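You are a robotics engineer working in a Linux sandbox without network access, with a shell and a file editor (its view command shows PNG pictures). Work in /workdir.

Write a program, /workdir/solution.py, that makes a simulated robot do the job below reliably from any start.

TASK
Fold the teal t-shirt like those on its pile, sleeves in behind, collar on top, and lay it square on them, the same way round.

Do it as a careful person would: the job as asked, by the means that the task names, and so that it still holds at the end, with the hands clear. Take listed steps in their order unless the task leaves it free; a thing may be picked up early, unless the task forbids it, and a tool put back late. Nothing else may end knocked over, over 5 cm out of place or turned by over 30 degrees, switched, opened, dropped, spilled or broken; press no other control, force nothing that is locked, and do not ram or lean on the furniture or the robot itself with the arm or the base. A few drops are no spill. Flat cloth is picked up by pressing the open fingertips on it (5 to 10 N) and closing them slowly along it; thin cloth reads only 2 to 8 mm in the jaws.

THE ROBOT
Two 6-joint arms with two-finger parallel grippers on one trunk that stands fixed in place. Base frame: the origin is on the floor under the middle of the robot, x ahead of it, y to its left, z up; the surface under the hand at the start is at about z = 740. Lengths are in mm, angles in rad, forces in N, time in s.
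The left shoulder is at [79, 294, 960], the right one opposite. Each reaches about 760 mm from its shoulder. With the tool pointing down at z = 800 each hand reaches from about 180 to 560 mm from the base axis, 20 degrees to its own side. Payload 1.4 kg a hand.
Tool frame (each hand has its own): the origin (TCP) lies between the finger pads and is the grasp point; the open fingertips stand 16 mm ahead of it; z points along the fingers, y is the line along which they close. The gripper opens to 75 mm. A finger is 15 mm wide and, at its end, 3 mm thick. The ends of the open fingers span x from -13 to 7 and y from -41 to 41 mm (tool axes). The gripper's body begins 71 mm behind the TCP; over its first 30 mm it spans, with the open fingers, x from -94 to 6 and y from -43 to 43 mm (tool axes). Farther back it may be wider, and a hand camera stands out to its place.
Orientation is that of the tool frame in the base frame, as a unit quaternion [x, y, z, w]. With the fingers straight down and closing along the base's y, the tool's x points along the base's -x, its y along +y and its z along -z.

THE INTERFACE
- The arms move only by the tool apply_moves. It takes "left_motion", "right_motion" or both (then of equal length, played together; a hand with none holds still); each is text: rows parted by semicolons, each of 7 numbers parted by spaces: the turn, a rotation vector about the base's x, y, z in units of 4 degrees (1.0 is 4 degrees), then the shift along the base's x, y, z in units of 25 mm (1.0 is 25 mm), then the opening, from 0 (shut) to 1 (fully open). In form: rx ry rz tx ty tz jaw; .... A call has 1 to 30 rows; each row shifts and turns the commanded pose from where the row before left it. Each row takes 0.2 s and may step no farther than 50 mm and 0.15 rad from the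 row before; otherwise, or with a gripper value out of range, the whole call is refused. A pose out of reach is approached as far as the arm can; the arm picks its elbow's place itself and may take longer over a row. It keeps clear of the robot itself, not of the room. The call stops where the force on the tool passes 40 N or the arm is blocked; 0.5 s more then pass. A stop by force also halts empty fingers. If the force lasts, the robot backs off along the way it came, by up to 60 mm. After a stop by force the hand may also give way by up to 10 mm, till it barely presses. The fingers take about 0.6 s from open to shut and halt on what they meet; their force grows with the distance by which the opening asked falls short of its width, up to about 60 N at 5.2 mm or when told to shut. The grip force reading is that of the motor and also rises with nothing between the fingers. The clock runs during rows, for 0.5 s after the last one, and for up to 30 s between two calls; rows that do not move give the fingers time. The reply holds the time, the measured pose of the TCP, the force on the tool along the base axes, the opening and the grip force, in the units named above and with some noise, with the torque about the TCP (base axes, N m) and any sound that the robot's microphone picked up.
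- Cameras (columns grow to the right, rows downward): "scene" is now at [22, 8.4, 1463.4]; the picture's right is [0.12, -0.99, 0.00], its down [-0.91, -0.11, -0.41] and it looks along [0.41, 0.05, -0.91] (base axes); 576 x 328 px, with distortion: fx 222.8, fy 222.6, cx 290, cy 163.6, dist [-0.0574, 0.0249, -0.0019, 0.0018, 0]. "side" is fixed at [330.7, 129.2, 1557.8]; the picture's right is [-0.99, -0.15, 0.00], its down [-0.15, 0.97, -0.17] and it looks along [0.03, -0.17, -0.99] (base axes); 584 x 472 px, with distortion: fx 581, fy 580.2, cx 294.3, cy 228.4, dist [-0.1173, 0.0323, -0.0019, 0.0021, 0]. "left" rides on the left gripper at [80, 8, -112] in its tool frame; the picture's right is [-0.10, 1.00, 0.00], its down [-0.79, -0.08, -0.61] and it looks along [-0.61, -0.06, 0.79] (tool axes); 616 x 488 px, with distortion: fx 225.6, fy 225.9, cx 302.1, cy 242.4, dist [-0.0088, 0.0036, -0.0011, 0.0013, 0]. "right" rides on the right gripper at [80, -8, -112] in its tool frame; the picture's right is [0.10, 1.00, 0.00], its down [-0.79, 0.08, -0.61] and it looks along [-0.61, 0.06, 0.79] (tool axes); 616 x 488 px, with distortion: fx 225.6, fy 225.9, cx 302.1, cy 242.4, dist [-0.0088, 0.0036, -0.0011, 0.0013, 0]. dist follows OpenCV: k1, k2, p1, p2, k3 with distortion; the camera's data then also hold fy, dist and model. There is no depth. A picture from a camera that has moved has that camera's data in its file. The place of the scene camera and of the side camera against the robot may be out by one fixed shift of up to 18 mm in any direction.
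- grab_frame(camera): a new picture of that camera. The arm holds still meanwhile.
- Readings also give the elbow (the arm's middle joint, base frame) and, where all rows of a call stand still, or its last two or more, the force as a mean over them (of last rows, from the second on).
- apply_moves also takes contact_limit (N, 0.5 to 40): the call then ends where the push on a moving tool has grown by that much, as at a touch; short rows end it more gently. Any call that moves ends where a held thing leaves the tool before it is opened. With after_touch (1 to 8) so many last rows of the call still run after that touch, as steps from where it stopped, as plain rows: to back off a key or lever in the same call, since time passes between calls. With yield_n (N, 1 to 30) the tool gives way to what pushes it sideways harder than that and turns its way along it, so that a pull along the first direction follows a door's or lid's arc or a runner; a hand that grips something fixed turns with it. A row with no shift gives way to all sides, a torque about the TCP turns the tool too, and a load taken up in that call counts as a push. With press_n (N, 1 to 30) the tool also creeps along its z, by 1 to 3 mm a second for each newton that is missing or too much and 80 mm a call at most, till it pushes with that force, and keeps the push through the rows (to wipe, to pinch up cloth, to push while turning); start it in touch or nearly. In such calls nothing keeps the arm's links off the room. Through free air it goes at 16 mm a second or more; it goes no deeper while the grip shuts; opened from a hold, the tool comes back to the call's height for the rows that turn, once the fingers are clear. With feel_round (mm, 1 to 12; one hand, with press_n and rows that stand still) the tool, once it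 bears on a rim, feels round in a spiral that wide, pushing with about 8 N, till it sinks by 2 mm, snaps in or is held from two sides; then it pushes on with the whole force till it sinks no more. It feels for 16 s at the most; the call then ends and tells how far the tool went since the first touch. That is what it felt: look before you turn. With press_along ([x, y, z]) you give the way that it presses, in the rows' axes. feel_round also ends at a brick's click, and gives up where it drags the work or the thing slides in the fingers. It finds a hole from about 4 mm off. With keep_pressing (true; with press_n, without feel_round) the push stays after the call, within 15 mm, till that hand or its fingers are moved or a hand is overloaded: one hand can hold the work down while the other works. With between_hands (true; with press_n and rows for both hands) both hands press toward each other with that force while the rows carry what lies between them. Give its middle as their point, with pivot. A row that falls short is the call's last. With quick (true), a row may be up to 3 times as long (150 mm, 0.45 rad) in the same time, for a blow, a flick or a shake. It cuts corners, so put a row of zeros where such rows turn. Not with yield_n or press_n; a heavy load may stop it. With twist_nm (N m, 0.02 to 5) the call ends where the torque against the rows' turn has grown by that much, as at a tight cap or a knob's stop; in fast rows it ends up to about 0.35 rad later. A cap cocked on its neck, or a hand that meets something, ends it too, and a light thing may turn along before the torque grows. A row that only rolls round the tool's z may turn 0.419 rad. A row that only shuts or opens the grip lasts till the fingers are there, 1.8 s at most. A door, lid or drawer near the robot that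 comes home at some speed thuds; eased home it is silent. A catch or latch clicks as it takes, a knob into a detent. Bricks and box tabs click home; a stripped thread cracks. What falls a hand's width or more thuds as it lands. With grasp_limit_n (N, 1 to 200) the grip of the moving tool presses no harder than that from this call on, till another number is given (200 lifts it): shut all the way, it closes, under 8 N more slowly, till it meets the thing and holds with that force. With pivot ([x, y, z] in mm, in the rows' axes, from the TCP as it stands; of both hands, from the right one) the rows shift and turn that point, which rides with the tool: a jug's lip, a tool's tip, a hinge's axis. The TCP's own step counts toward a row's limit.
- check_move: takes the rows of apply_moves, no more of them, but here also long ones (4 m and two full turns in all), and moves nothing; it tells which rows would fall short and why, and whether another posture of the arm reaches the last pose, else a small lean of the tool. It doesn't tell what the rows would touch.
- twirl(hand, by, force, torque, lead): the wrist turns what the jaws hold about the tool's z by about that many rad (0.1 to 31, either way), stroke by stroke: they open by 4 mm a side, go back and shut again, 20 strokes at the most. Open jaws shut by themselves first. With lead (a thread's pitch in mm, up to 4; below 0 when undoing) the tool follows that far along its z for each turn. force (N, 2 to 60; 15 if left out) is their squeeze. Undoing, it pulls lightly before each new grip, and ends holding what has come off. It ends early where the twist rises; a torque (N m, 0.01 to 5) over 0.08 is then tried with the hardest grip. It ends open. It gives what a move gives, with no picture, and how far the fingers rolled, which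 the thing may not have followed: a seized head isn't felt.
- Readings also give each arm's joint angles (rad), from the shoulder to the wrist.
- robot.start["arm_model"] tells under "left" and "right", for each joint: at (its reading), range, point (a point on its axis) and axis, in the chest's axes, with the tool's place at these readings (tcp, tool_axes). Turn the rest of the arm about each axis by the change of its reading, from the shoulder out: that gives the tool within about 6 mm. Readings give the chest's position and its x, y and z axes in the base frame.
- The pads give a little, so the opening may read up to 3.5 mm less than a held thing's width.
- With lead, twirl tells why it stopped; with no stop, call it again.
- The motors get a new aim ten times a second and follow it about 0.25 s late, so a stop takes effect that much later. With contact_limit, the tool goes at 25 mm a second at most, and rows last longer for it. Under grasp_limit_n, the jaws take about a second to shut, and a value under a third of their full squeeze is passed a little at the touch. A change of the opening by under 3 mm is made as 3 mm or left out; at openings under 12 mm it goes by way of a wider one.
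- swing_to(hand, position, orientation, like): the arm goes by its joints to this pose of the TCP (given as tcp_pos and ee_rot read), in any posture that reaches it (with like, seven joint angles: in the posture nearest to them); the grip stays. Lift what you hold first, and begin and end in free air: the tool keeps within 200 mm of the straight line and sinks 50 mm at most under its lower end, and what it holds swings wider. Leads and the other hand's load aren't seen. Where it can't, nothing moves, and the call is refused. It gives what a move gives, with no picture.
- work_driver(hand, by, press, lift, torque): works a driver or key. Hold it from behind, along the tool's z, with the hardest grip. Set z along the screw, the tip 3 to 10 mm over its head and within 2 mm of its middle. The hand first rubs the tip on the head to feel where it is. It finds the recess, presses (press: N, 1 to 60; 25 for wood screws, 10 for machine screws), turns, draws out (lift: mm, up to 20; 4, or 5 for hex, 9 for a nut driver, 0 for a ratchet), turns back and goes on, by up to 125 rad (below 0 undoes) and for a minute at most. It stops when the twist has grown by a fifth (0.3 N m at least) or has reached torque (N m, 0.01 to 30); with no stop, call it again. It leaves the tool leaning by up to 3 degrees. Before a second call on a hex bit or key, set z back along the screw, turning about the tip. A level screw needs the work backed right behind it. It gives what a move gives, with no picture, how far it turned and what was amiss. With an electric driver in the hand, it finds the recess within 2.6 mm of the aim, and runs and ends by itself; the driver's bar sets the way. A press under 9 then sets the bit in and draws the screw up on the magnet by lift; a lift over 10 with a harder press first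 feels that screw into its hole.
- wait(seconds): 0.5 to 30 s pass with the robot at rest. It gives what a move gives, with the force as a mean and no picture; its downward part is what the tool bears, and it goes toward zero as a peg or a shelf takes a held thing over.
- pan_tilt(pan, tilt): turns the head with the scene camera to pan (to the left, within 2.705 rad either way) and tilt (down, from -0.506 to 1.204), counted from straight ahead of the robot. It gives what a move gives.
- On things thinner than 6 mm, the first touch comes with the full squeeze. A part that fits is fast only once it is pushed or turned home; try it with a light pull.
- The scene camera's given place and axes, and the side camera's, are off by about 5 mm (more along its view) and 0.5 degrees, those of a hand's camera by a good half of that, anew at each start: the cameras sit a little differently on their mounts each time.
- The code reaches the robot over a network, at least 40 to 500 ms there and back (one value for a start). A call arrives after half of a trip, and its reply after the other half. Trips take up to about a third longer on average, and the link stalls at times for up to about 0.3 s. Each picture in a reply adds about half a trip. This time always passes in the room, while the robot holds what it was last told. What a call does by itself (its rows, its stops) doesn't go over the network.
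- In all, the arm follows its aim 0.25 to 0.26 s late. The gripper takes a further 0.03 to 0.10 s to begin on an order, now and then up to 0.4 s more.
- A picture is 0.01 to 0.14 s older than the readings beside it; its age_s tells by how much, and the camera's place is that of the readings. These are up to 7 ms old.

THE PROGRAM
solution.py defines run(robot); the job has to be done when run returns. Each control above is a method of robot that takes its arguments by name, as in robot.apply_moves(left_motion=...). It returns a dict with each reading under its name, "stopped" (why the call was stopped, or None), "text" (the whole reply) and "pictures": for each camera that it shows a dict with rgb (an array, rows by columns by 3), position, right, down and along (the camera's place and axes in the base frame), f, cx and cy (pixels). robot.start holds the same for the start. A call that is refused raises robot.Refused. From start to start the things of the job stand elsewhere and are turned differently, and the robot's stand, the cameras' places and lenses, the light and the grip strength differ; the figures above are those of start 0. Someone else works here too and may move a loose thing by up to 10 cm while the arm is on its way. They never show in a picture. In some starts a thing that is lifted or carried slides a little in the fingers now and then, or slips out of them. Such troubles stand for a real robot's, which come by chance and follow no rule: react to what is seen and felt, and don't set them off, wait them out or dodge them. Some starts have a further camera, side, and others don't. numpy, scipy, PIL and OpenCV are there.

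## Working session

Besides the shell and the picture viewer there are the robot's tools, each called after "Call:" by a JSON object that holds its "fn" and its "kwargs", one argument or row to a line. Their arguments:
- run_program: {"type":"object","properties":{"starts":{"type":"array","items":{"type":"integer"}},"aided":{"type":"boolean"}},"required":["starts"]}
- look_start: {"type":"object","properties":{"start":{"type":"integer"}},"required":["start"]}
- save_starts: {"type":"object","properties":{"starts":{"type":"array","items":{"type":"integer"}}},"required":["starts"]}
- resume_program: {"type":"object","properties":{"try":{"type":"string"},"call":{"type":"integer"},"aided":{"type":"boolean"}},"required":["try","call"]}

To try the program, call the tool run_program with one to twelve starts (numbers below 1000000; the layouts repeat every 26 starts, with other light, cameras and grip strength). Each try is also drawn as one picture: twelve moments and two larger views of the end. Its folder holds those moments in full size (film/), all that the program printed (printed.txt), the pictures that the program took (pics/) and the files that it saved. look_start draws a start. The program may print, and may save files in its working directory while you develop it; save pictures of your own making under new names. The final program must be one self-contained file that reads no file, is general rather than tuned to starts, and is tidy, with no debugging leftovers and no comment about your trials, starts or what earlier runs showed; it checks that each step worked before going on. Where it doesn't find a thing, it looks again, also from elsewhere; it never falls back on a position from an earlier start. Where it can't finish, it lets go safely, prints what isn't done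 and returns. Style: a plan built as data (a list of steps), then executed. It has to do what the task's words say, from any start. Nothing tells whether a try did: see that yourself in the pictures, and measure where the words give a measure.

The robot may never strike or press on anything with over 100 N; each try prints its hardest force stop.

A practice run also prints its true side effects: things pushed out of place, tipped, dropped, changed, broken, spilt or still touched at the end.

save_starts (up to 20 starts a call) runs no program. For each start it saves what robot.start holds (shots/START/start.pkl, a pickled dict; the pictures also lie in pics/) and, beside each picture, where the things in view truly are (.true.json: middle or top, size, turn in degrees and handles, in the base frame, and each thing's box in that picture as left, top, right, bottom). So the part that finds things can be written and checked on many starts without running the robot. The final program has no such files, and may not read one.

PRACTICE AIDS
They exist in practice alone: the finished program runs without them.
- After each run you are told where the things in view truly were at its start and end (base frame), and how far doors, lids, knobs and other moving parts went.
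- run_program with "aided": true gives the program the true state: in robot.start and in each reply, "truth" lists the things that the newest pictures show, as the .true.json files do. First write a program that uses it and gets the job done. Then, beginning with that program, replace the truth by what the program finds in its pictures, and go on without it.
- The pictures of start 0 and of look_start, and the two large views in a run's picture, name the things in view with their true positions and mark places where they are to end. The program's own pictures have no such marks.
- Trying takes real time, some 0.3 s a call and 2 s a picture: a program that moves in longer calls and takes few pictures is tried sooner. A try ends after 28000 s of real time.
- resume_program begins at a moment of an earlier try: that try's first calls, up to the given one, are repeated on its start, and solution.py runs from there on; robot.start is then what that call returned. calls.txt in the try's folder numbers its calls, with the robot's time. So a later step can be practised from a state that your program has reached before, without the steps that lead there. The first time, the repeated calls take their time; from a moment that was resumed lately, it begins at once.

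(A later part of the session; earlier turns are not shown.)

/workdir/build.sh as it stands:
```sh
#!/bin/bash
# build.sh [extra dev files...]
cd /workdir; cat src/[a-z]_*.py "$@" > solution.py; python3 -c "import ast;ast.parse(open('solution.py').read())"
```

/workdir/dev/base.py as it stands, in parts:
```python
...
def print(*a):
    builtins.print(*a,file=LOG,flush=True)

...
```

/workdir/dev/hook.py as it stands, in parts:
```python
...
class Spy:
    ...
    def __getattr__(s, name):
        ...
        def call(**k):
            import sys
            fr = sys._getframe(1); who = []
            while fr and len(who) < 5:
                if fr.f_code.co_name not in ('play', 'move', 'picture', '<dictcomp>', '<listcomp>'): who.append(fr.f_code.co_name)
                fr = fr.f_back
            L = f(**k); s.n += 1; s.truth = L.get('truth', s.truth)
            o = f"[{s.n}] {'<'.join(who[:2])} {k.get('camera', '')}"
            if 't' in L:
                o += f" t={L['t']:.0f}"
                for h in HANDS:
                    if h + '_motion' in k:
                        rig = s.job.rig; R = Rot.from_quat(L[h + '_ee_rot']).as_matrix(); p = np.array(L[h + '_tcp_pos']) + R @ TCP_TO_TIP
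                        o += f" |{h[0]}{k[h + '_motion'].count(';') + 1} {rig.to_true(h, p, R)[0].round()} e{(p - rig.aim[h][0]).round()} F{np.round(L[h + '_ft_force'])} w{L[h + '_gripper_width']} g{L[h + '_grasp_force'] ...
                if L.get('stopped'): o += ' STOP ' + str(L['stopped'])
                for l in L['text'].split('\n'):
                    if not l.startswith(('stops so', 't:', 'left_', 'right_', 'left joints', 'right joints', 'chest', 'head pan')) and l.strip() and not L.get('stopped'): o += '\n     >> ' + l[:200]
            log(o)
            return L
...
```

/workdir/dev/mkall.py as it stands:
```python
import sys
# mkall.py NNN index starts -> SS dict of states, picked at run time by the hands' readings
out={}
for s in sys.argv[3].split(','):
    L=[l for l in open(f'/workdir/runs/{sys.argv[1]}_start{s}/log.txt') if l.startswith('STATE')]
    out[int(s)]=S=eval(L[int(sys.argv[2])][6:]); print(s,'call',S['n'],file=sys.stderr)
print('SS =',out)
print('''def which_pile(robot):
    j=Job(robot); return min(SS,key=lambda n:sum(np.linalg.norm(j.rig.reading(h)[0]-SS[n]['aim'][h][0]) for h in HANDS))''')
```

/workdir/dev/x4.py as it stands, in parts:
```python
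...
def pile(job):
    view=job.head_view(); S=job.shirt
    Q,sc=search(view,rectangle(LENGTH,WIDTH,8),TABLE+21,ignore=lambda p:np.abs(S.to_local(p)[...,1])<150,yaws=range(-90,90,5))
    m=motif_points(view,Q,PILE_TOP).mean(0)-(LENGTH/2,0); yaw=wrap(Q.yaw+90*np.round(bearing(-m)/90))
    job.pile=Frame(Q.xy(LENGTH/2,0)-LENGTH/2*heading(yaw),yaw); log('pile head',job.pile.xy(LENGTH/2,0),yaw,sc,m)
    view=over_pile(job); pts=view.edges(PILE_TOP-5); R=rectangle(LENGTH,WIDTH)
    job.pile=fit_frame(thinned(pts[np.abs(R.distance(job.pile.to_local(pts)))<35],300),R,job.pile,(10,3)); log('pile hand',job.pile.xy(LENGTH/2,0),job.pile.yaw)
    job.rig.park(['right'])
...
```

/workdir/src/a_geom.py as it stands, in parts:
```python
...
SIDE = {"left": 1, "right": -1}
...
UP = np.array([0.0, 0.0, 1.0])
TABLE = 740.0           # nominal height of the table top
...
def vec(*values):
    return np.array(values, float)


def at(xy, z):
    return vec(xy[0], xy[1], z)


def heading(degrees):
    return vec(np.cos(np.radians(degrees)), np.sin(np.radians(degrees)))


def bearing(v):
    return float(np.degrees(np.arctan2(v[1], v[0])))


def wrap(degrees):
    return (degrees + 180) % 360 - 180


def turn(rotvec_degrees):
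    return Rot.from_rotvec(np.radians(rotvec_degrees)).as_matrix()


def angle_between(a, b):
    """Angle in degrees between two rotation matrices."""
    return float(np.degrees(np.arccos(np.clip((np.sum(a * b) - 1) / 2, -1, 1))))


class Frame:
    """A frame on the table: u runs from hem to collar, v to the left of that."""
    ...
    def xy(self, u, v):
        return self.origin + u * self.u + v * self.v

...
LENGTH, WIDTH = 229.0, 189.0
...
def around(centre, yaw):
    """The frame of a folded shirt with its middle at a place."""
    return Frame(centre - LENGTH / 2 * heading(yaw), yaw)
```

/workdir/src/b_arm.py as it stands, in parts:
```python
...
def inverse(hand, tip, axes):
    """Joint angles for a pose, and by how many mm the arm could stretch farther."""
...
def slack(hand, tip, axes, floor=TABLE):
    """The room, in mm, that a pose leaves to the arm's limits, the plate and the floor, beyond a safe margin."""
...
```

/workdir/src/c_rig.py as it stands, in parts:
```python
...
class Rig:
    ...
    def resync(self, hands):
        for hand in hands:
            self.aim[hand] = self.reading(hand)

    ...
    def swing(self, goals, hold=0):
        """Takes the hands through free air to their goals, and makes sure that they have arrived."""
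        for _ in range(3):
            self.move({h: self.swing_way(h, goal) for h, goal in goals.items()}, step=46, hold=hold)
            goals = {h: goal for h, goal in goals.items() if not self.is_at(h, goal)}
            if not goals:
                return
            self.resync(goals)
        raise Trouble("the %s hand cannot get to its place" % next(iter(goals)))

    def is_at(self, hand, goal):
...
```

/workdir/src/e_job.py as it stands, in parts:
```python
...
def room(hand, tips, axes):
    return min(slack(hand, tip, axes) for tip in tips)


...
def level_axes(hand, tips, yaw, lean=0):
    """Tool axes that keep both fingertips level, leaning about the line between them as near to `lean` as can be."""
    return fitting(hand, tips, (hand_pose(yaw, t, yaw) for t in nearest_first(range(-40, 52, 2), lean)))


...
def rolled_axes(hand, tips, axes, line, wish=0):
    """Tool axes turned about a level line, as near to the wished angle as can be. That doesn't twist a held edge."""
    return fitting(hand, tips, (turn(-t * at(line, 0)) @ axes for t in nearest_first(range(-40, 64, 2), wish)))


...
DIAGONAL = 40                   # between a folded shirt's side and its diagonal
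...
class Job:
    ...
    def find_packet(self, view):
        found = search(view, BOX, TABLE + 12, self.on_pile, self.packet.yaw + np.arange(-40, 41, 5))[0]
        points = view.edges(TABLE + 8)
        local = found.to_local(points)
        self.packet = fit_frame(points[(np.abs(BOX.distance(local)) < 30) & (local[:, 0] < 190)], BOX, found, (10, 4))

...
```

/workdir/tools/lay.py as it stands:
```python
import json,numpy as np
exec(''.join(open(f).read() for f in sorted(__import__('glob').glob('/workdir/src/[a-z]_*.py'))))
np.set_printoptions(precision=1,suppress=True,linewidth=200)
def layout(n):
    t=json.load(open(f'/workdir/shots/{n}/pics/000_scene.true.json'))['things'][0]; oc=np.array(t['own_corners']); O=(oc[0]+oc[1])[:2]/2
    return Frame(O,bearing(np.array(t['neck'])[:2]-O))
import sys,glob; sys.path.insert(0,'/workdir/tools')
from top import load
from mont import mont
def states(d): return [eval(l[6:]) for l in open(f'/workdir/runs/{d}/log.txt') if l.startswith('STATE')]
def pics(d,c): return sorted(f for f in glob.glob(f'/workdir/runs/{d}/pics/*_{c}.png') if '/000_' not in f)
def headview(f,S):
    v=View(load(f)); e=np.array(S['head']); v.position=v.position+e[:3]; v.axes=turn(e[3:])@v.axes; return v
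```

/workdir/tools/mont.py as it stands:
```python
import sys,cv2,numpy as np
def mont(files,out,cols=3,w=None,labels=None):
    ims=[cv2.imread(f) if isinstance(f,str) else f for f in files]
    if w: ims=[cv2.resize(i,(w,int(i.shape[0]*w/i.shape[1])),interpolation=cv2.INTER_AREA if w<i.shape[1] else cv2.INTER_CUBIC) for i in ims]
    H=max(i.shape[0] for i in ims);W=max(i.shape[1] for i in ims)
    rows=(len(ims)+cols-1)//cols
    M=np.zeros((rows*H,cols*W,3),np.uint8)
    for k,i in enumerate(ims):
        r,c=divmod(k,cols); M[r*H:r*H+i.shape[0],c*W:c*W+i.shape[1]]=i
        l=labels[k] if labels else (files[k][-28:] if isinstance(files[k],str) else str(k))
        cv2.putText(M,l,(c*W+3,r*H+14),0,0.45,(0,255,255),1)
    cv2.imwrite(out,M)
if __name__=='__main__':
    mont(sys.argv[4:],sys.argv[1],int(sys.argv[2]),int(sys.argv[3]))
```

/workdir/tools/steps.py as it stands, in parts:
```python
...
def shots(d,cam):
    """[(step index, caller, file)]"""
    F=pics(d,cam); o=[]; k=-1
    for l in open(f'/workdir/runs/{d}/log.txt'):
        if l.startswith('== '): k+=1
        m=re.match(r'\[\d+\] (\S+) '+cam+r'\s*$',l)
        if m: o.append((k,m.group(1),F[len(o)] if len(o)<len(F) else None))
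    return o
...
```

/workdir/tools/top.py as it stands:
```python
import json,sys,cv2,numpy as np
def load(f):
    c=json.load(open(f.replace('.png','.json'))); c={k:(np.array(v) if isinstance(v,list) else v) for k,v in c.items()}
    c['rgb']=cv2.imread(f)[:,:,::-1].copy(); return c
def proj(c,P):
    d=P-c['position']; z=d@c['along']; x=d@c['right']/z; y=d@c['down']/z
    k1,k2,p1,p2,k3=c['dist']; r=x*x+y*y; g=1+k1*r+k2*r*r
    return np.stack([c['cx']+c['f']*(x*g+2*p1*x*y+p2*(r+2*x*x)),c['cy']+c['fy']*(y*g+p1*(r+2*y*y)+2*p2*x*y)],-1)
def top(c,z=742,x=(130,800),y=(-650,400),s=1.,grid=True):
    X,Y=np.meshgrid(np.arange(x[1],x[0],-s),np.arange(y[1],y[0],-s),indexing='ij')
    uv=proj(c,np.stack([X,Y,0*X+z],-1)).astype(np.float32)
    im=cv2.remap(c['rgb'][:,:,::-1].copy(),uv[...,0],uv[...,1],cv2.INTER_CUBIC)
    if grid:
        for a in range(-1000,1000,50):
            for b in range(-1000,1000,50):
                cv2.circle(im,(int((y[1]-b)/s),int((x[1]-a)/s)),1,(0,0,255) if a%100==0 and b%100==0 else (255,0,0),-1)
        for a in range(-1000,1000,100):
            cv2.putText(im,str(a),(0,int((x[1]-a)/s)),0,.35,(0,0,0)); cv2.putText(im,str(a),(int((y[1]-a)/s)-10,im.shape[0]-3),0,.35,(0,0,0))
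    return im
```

```bash
cd /workdir && cut -c1-200 runs/023_start3/log.txt | grep -v STATE | head -12; sed -n '105,110p' runs/023_start3/calls.txt | cut -c1-420; grep -h "pinch<" runs/01[89]*/log.txt runs/02*/log.txt | grep -o "[lr]4 \[[^]]*\] e\[[^]]*\]" | awk '{gsub(/e\[/,"e "); gsub(/[][]/," "); if (($6^2+$7^2)>40) print}' | head -20
```

```text
   est shirt [250.  -5.] 0; packet [521.  40.] -185; pile [ 390. -190.] 5; base [ 390. -190.] 5; home [ 385. -453.] 19 
   truth {'own_corners': [[369.0, 182.0, 769.0], [324.0, 32.0, 765.0], [465.0, 142.0, 747.0], [418.0, 17.0, 750.0]], 'neck': [358.0, 108.0, 742.0], 'top_z': 776.0}
== lay
[102] head_view<lay_j scene
[103] swing<lay_j  t=204 |l22 [551 118 809] e[-1  0 -6] F[-2  1  0] w54.2 g0 |r22 [520 -13 817] e[-1  2 -0] F[-1 -1 -0] w54.0 g0
[104] swing<lay_j  t=205 |l2 [574 110 815] e[22 -8  1] F[-0  1 -1] w54.2 g0
[105] swing<lay_j  t=206 |l2 [556 116 813] e[ 4 -1 -1] F[ 1 -0 -1] w54.2 g0
[106] pinch<lay_j  t=207 |l1 [559 115 779] e[ 1 -0  1] F[-2  0  0] w54.2 g0 |r1 [519 -14 780] e[-2  1  1] F[-0  0  2] w54.0 g0
[107] pinch<lay_j  t=208 |l2 [557 116 758] e[-3  1  2] F[-1  0 -0] w54.2 g0 |r2 [520 -14 755] e[-1  1 -0] F[ 0 -0 -1] w54.0 g0
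[108] pinch<lay_j  t=210 |l4 [541 121 747] e[-19   6  -9] F[-1 -0  3] w54.2 g0 |r4 [520 -13 747] e[-0  2 -9] F[-1 -1  4] w54.0 g0
[109] pinch<lay_j  t=212 |l8 [526 123 738] e[-10   1 -19] F[ 3 -1 14] w7.7 g12 |r8 [508  -4 746] e[ 12   4 -10] F[ 1 -2  7] w7.7 g12
   slack [1, 1]
105 206.0 s apply_moves
106 207.0 s apply_moves
107 208.3 s apply_moves
108 209.9 s apply_moves
109 212.4 s apply_moves
110 219.3 s apply_moves
l4  628  53 765  e 7 0 7 
l4  543 119 747  e -17   5  -9 
l4  543 119 744  e -17   5 -12 
l4  541 121 747  e -19   6  -9 
```

```bash
cd /workdir && python3 - <<'E'
s=open('dev/hook.py').read()
s=s.replace("""                if L.get('stopped'): o +=""","""                        ae = angle_between(R, rig.aim[h][1])
                        if ae > 3: o += f" A{ae:.0f} q{np.round(L[h + '_joint angles'], 2).tolist()} want{inverse(h, *rig.aim[h])[0].round(2).tolist()}"
                if L.get('stopped'): o +=""")
open('dev/hook.py','w').write(s)
s=open('src/c_rig.py').read()
s=s.replace("""                return
            self.resync(goals)
""","""                return
""")
open('src/c_rig.py','w').write(s)
E
python3 dev/mkall.py 019 6 9,3,6,2 > dev/S0.py; ./build.sh dev/hook.py dev/S0.py dev/x8.py
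```

```text
9 call 102
3 call 101
6 call 102
2 call 102
```

Call:
{"fn": "resume_program", "kwargs": {
  "try": "019_start3",
  "call": 101,
  "aided": true
}}

```text
start 3: the program ran to its end; ended at 206 s after 4 calls; force stops 0; side effects: tee pile was pushed out of place; picture: runs/024_start3/film.png
truly, at the start (base frame, mm): teal t-shirt middle [425.0, -92.0, 742.0], its own corners (two of the hem, then the upper outer ends) [[214.0, -284.0, 742.0], [176.0, 47.0, 742.0], [511.0, 171.0, 743.0], [568.0, -330.0, 743.0]], the middle of its top edge [627.0, -69.0, 742.0], 100% lying open; folded teal t-shirt middle [382.0, -457.0, 771.0], turned -67.0 degrees; folded teal t-shirt middle [390.0, -450.0, 750.0], turned -69.0 degrees
truly, at the end (base frame, mm): teal t-shirt middle [454.0, 72.0, 752.0], its own corners (two of the hem, then the upper outer ends) [[369.0, 182.0, 769.0], [324.0, 32.0, 765.0], [465.0, 142.0, 747.0], [418.0, 17.0, 750.0]], the middle of its top edge [358.0, 108.0, 742.0], 26% lying open; folded teal t-shirt middle [381.0, -191.0, 771.0], turned -93.0 degrees; folded teal t-shirt middle [384.0, -216.0, 750.0], turned -106.0 degrees
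TROUBLE lay the left hand cannot get to its place
```

```bash
cd /workdir && cut -c1-330 runs/024_start3/log.txt | grep -v STATE | sed -n 4,10p; python3 - <<'E'
import pickle
S=pickle.load(open('shots/3/start.pkl','rb'))
for j in S['arm_model']['left']['joints'] if 'joints' in S['arm_model']['left'] else S['arm_model']['left']: print(j)
E
sed -n 3,6p runs/024_start3/calls.txt
```

```text
[102] head_view<lay_j scene
[103] swing<lay_j  t=204 |l22 [552 118 808] e[ 0  1 -6] F[ 1 -0  0] w54.2 g0 |r22 [520 -13 818] e[0 3 1] F[-2 -2 -0] w54.0 g0
[104] swing<lay_j  t=205 |l2 [552 118 808] e[ 0  1 -7] F[ 2 -1  1] w54.2 g0
[105] swing<lay_j  t=206 |l2 [552 118 808] e[ 0  1 -7] F[ 1  0 -0] w54.2 g0
TROUBLE the left hand cannot get to its place
wall 9.363284587860107
at
range
point
axis
slides
tcp
tool_axes
3 5.0 s grab_frame
4 8.8 s apply_moves
5 9.2 s grab_frame
6 9.8 s grab_frame
```

```bash
cd /workdir && cat > /tmp/m.py <<'E'
exec(open('/workdir/tools/lay.py').read())
def grips(edge):
    g={}
    for hand, side in SIDE.items():
        spot = edge.xy(-34, side * 68)
        tips = [at(spot + 27 * edge.u, TABLE + z) for z in (0, 60)]
        ax=level_axes(hand, tips, edge.yaw - side * 90, 25); g[hand]=(ax,room(hand,tips,ax))
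    return g
print('pinch: max edge x with slack>=0; rows y, cols yaw -25..25')
for y in (-30,0,30,60,90,120):
    row=[]
    for yaw in (-25,-15,-5,5,15,25):
        ok=[x for x in range(420,600,10) if min(v[1] for v in grips(Frame((x,y),yaw)).values())>=0]
        row.append(f'{ok[0]}-{ok[-1]}' if ok else '   -   ')
    print(y,row)
print('flip: max pile centre x')
edge=Frame((480,60),0); G=grips(edge)
def fl(pile,out=325):
    m=99
    for u,z in ((out,135),(170,150),(40,64)):
        for hand,side in SIDE.items():
            tip=at(pile.xy(u,side*69),TABLE+z); ax=turn((pile.yaw-edge.yaw)*UP)@G[hand][0]
            m=min(m,slack(hand,tip,rolled_axes(hand,[tip],ax,pile.v,0)))
    return m
for y in (-100,-130,-160,-190,-220,-250):
    row=[]
    for yaw in (-20,-10,0,10,20,30):
        ok=[x for x in range(320,500,10) if fl(around(vec(x,y),yaw))>=0]
        row.append(f'{ok[0]}-{ok[-1]}' if ok else '   -   ')
    print(y,row)
E
time python3 /tmp/m.py
```

```text
pinch: max edge x with slack>=0; rows y, cols yaw -25..25
-30 ['420-470', '420-510', '420-550', '420-560', '420-520', '420-500']
0 ['420-490', '420-520', '420-560', '420-560', '420-520', '420-490']
30 ['420-500', '420-520', '420-560', '420-550', '420-510', '420-470']
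60 ['420-520', '420-530', '420-560', '420-550', '420-500', '420-460']
90 ['420-530', '420-530', '420-560', '420-540', '420-500', '420-450']
120 ['420-550', '420-540', '420-560', '420-530', '420-490', '420-440']
flip: max pile centre x
-100 ['320-470', '320-490', '320-490', '320-490', '320-490', '320-490']
-130 ['320-450', '320-470', '320-490', '320-490', '320-490', '320-450']
-160 ['320-420', '320-450', '320-470', '320-490', '320-490', '320-380']
-190 ['320-390', '320-420', '320-450', '320-470', '320-490', '   -   ']
-220 ['320-360', '320-390', '320-420', '320-440', '320-380', '   -   ']
-250 ['320-330', '320-360', '320-380', '320-410', '   -   ', '   -   ']
real	0m17.690s
user	0m17.747s
sys	0m0.087s
```

```bash
cd /workdir && for d in runs/01[5-9]_start*; do echo -n "$d: "; grep -h "truth pile" $d/log.txt | awk '{printf "%s%s ", $3,$4}' | tr -d '[' | awk '{for(i=1;i<=NF&&i<=12;i++) if(!($i in s)){s[$i]=1; printf "%s ", $i}}'; grep -h "truth {" $d/log.txt | head -2 | grep -o "'neck': [^]]*" | tr '\n' ' '; echo; done | cut -c1-220; cat tools/steps.py tools/zoom.py tools/res.py tools/sec.sh
```

```text
runs/015_start0: 'neck': [676.0, 36.0, 742.0 'neck': [676.0, 36.0, 742.0 
runs/015_start1: 'neck': [686.0, 22.0, 742.0 'neck': [686.0, 22.0, 742.0 
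runs/015_start11: 'neck': [674.0, 23.0, 742.0 'neck': [674.0, 23.0, 742.0 
runs/015_start4: 'neck': [707.0, 29.0, 742.0 'neck': [707.0, 29.0, 742.0 
runs/015_start8: 'neck': [702.0, 3.0, 742.0 'neck': [702.0, 3.0, 742.0 
runs/015_start9: 'neck': [693.0, 27.0, 742.0 'neck': [693.0, 27.0, 742.0 
runs/016_start9: 'neck': [696.0, 54.0, 742.0 'neck': [499.0, -483.0, 771.0 
runs/017_start9: 'neck': [696.0, 54.0, 742.0 'neck': [326.0, -12.0, 742.0 
runs/018_start9: 'neck': [696.0, 54.0, 742.0 'neck': [696.0, 54.0, 742.0 
runs/019_start13: 518.0,-539.0, 530.0,-531.0, 'neck': [734.0, 1.0, 742.0 'neck': [734.0, 1.0, 742.0 
runs/019_start2: 441.0,-503.0, 450.0,-494.0, 'neck': [703.0, 8.0, 742.0 'neck': [703.0, 8.0, 742.0 
runs/019_start20: 'neck': [782.0, -17.0, 742.0 'neck': [782.0, -17.0, 742.0 
runs/019_start3: 382.0,-457.0, 390.0,-450.0, 'neck': [627.0, -69.0, 742.0 'neck': [627.0, -69.0, 742.0 
runs/019_start6: 424.0,-302.0, 434.0,-300.0, 'neck': [627.0, 99.0, 742.0 'neck': [627.0, 99.0, 742.0 
runs/019_start9: 423.0,-406.0, 432.0,-403.0, 'neck': [693.0, 27.0, 742.0 'neck': [693.0, 27.0, 742.0 
# steps.py NNN starts steps [scale]: head picture after each step, as a top view
exec(open('/workdir/tools/lay.py').read())
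import os,re; from top import top
def shots(d,cam):
    """[(step index, caller, file)]"""
    F=pics(d,cam); o=[]; k=-1
    for l in open(f'/workdir/runs/{d}/log.txt'):
        if l.startswith('== '): k+=1
        m=re.match(r'\[\d+\] (\S+) '+cam+r'\s*$',l)
        if m: o.append((k,m.group(1),F[len(o)] if len(o)<len(F) else None))
    return o
def cam(f,S):
    c=load(f)
    if 'scene' in f: e=np.array(S['head']); c['position']=c['position']+e[:3]; c['right'],c['down'],c['along']=(turn(e[3:])@np.array([c['right'],c['down'],c['along']]).T).T
    return c
if __name__=='__main__':
  steps=eval(sys.argv[3]); sc=float(sys.argv[4]) if len(sys.argv)>4 else 5; ims=[];lab=[]
  X=eval(os.environ.get('X','(170,850)'));Y=eval(os.environ.get('Y','(-680,380)'))
  for s in sys.argv[2].split(','):
    d=f'{sys.argv[1]}_start{s}'; S=states(d)[0]; L={k:f for k,w,f in shots(d,'scene') if w.startswith('side<')}
    for k in steps:
        ims.append(top(cam(L[k],S),750,X,Y,sc,grid=False) if L.get(k) else np.zeros((9,9,3),np.uint8)); lab.append(f'{s}:{k}')
  mont(ims,'/workdir/view/a.png',len(steps),None,lab)
# zoom.py NNN starts steps : close top views after steps, in the frame of the thing worked on (side camera if there is one)
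exec(open('/workdir/tools/steps.py').read().split("if __name__")[0])
from res import rect
rows=[]
for k in eval(sys.argv[3]):
    row=[]
    for s in sys.argv[2].split(','):
        d=f'{sys.argv[1]}_start{s}'; St=states(d); k0=int(os.environ.get('K0',0)); j=k-k0
        if j>=len(St): row.append(np.zeros((330,280,3),np.uint8)); continue
        S=St[j]; z=795 if k>=7 else 752; F=S['pile'] if k>=7 else S['packet'] if k>=4 else S['shirt']
        c='side' if k<8 and pics(d,'side') and not os.environ.get('HEAD') else 'scene'
        f=[f for i,w,f in shots(d,c) if i==j and w.startswith('side<')][0]
        im=rect(cam(f,S),np.array(F[:2]),F[2],z,(280,-50) if k>=4 else (490,-30),(140,-140),box=k>=4); cv2.putText(im,f'{s}:{k}',(2,14),0,.5,(0,255,255)); row.append(im)
    rows.append(np.hstack(row))
cv2.imwrite('/workdir/view/a.png',np.vstack(rows))
# res.py run starts... : packet (side), hanging (scene), result (hand, in pile frame)
import sys,glob,cv2,os; sys.path.insert(0,'/workdir/tools')
from mont import mont
from top import *
def rect(c,O,yaw,z,us=(290,-60),vs=(160,-160),box=True):
    a=np.radians(yaw);U=np.array([np.cos(a),np.sin(a)]);W=np.array([-U[1],U[0]])
    u,v=np.meshgrid(np.arange(us[0],us[1],-1.),np.arange(vs[0],vs[1],-1.),indexing='ij'); P=O+u[...,None]*U+v[...,None]*W
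    uv=proj(c,np.dstack([P,0*u+z])).astype(np.float32); im=cv2.remap(c['rgb'][:,:,::-1].copy(),uv[...,0],uv[...,1],cv2.INTER_CUBIC)
    if box: cv2.rectangle(im,(vs[0]-94,us[0]-229),(vs[0]+94,us[0]),(0,0,255),1)
    return im
if __name__=='__main__':
  rows=[[],[],[]];lab=[]
  for s in sys.argv[2:]:
    d=f'/workdir/runs/{sys.argv[1]}_start{s}'; L=open(d+'/log.txt').read().split('\n')
    S=eval([l for l in L if l.startswith('STATE')][-1][6:]); f=lambda c:sorted(glob.glob(d+f'/pics/*{c}.png'))
    rows[0].append(rect(load(f('side')[-3]),np.array(S['shirt'][:2]),S['shirt'][2],752,(510,160),box=False) if len(f('side'))>3 else np.zeros((350,320,3),np.uint8))
    rows[1].append(cv2.imread(f('scene')[-1])[30:205,270:430])
    rows[2].append(rect(load(f('right')[-1]),np.array(S['pile'][:2]),S['pile'][2],797))
  mont(sum(rows,[]),'/workdir/view/a.png',len(rows[0]),240,sys.argv[2:]*3)
#!/bin/bash
# sec.sh RUN stepindex : that step's log, compact
awk -v k=$2 '/^== /{i++} i==k+1' /workdir/runs/$1/log.txt | grep -v -e '^STATE' -e 'swing<park' -e ' scene *$' -e ' side *$' -e 'cpu' | sed -e 's/<[a-z_]*//' -e 's/  */ /g' -e "s/'own_corners': //" -e 's/\.0\b//g' | cut -c1-${3:-200}
```

```bash
cd /workdir && cat > /tmp/t.py <<'E'
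exec(open('/workdir/tools/steps.py').read().split("if __name__")[0])
class J(Job):
    def __init__(s): pass
def sim(P,T,TR=180):
    diagonal=Frame(P.xy(0,WIDTH/2),P.yaw-DIAGONAL); hitch,yaw,path=diagonal.xy(36,0),diagonal.yaw,[]
    h0,y0=hitch,yaw
    for corner in (vec(248,85),vec(248,240)):
        for place in np.linspace(hitch,corner,int(np.linalg.norm(corner-hitch)/18)+2)[1:]:
            yaw+=wrap(bearing(hitch+TR*heading(yaw)-place)-yaw); hitch=place; path.append(hitch)
    axle=hitch+TR*heading(yaw); path+=[axle-TR*heading(a) for a in np.arange(yaw,-187-DIAGONAL,-6)[1:]]
    h,y=h0,y0
    for p in path:
        for q in np.linspace(h,p,6)[1:]:
            y+=wrap(bearing(h+T*heading(y)-q)-y); h=q
    F=Frame(Frame(h-36*heading(y),y+DIAGONAL).xy(0,-WIDTH/2),y+DIAGONAL); return F.origin.round(),round(F.yaw)
for s in (9,3,6,2,13,20):
    d=f'019_start{s}'; St=states(d)
    if len(St)<6: continue
    L={k:f for k,w,f in shots(d,'scene') if w.startswith('side<')}; out=[]
    for k in (4,5):
        S=St[k]; j=J(); j.pile=Frame(S['pile'][:2],S['pile'][2]); j.packet=Frame(S['packet'][:2],S['packet'][2]); j.find_packet(headview(L[k],S)); out.append(j.packet)
    print(s,out[0].origin.round(),round(out[0].yaw),'->',out[1].origin.round(),round(out[1].yaw),'|',*[sim(out[0],T) for T in (180,165,150)])
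E
python3 /tmp/t.py; python3 tools/zoom.py 019 9,3,6,2 '[4,5]'; python3 -c "
import cv2;i=cv2.imread('/workdir/view/a.png');cv2.imwrite('/workdir/view/a.png',cv2.resize(i,None,fx=.75,fy=.75,interpolation=cv2.INTER_AREA))"
```

```text
9 [489.   7.] 6 -> [544.  48.] -195 | (array([526.,  47.]), -184) (array([543.,  36.]), -199) (array([554.,  25.]), -211)
3 [482.  -2.] 4 -> [547.  48.] -197 | (array([521.,  40.]), -186) (array([538.,  29.]), -200) (array([549.,  17.]), -212)
6 [483.  69.] 5 -> [577.  63.] -200 | (array([541.,  62.]), -183) (array([558.,  51.]), -199) (array([569.,  39.]), -211)
2 [523.  -8.] -5 -> [535.  46.] -200 | (array([519.,  37.]), -186) (array([536.,  26.]), -201) (array([547.,  14.]), -213)
13 [598. -32.] -16 -> [807. -86.] -196 | (array([516.,  33.]), -187) (array([532.,  22.]), -202) (array([543.,   9.]), -214)
```

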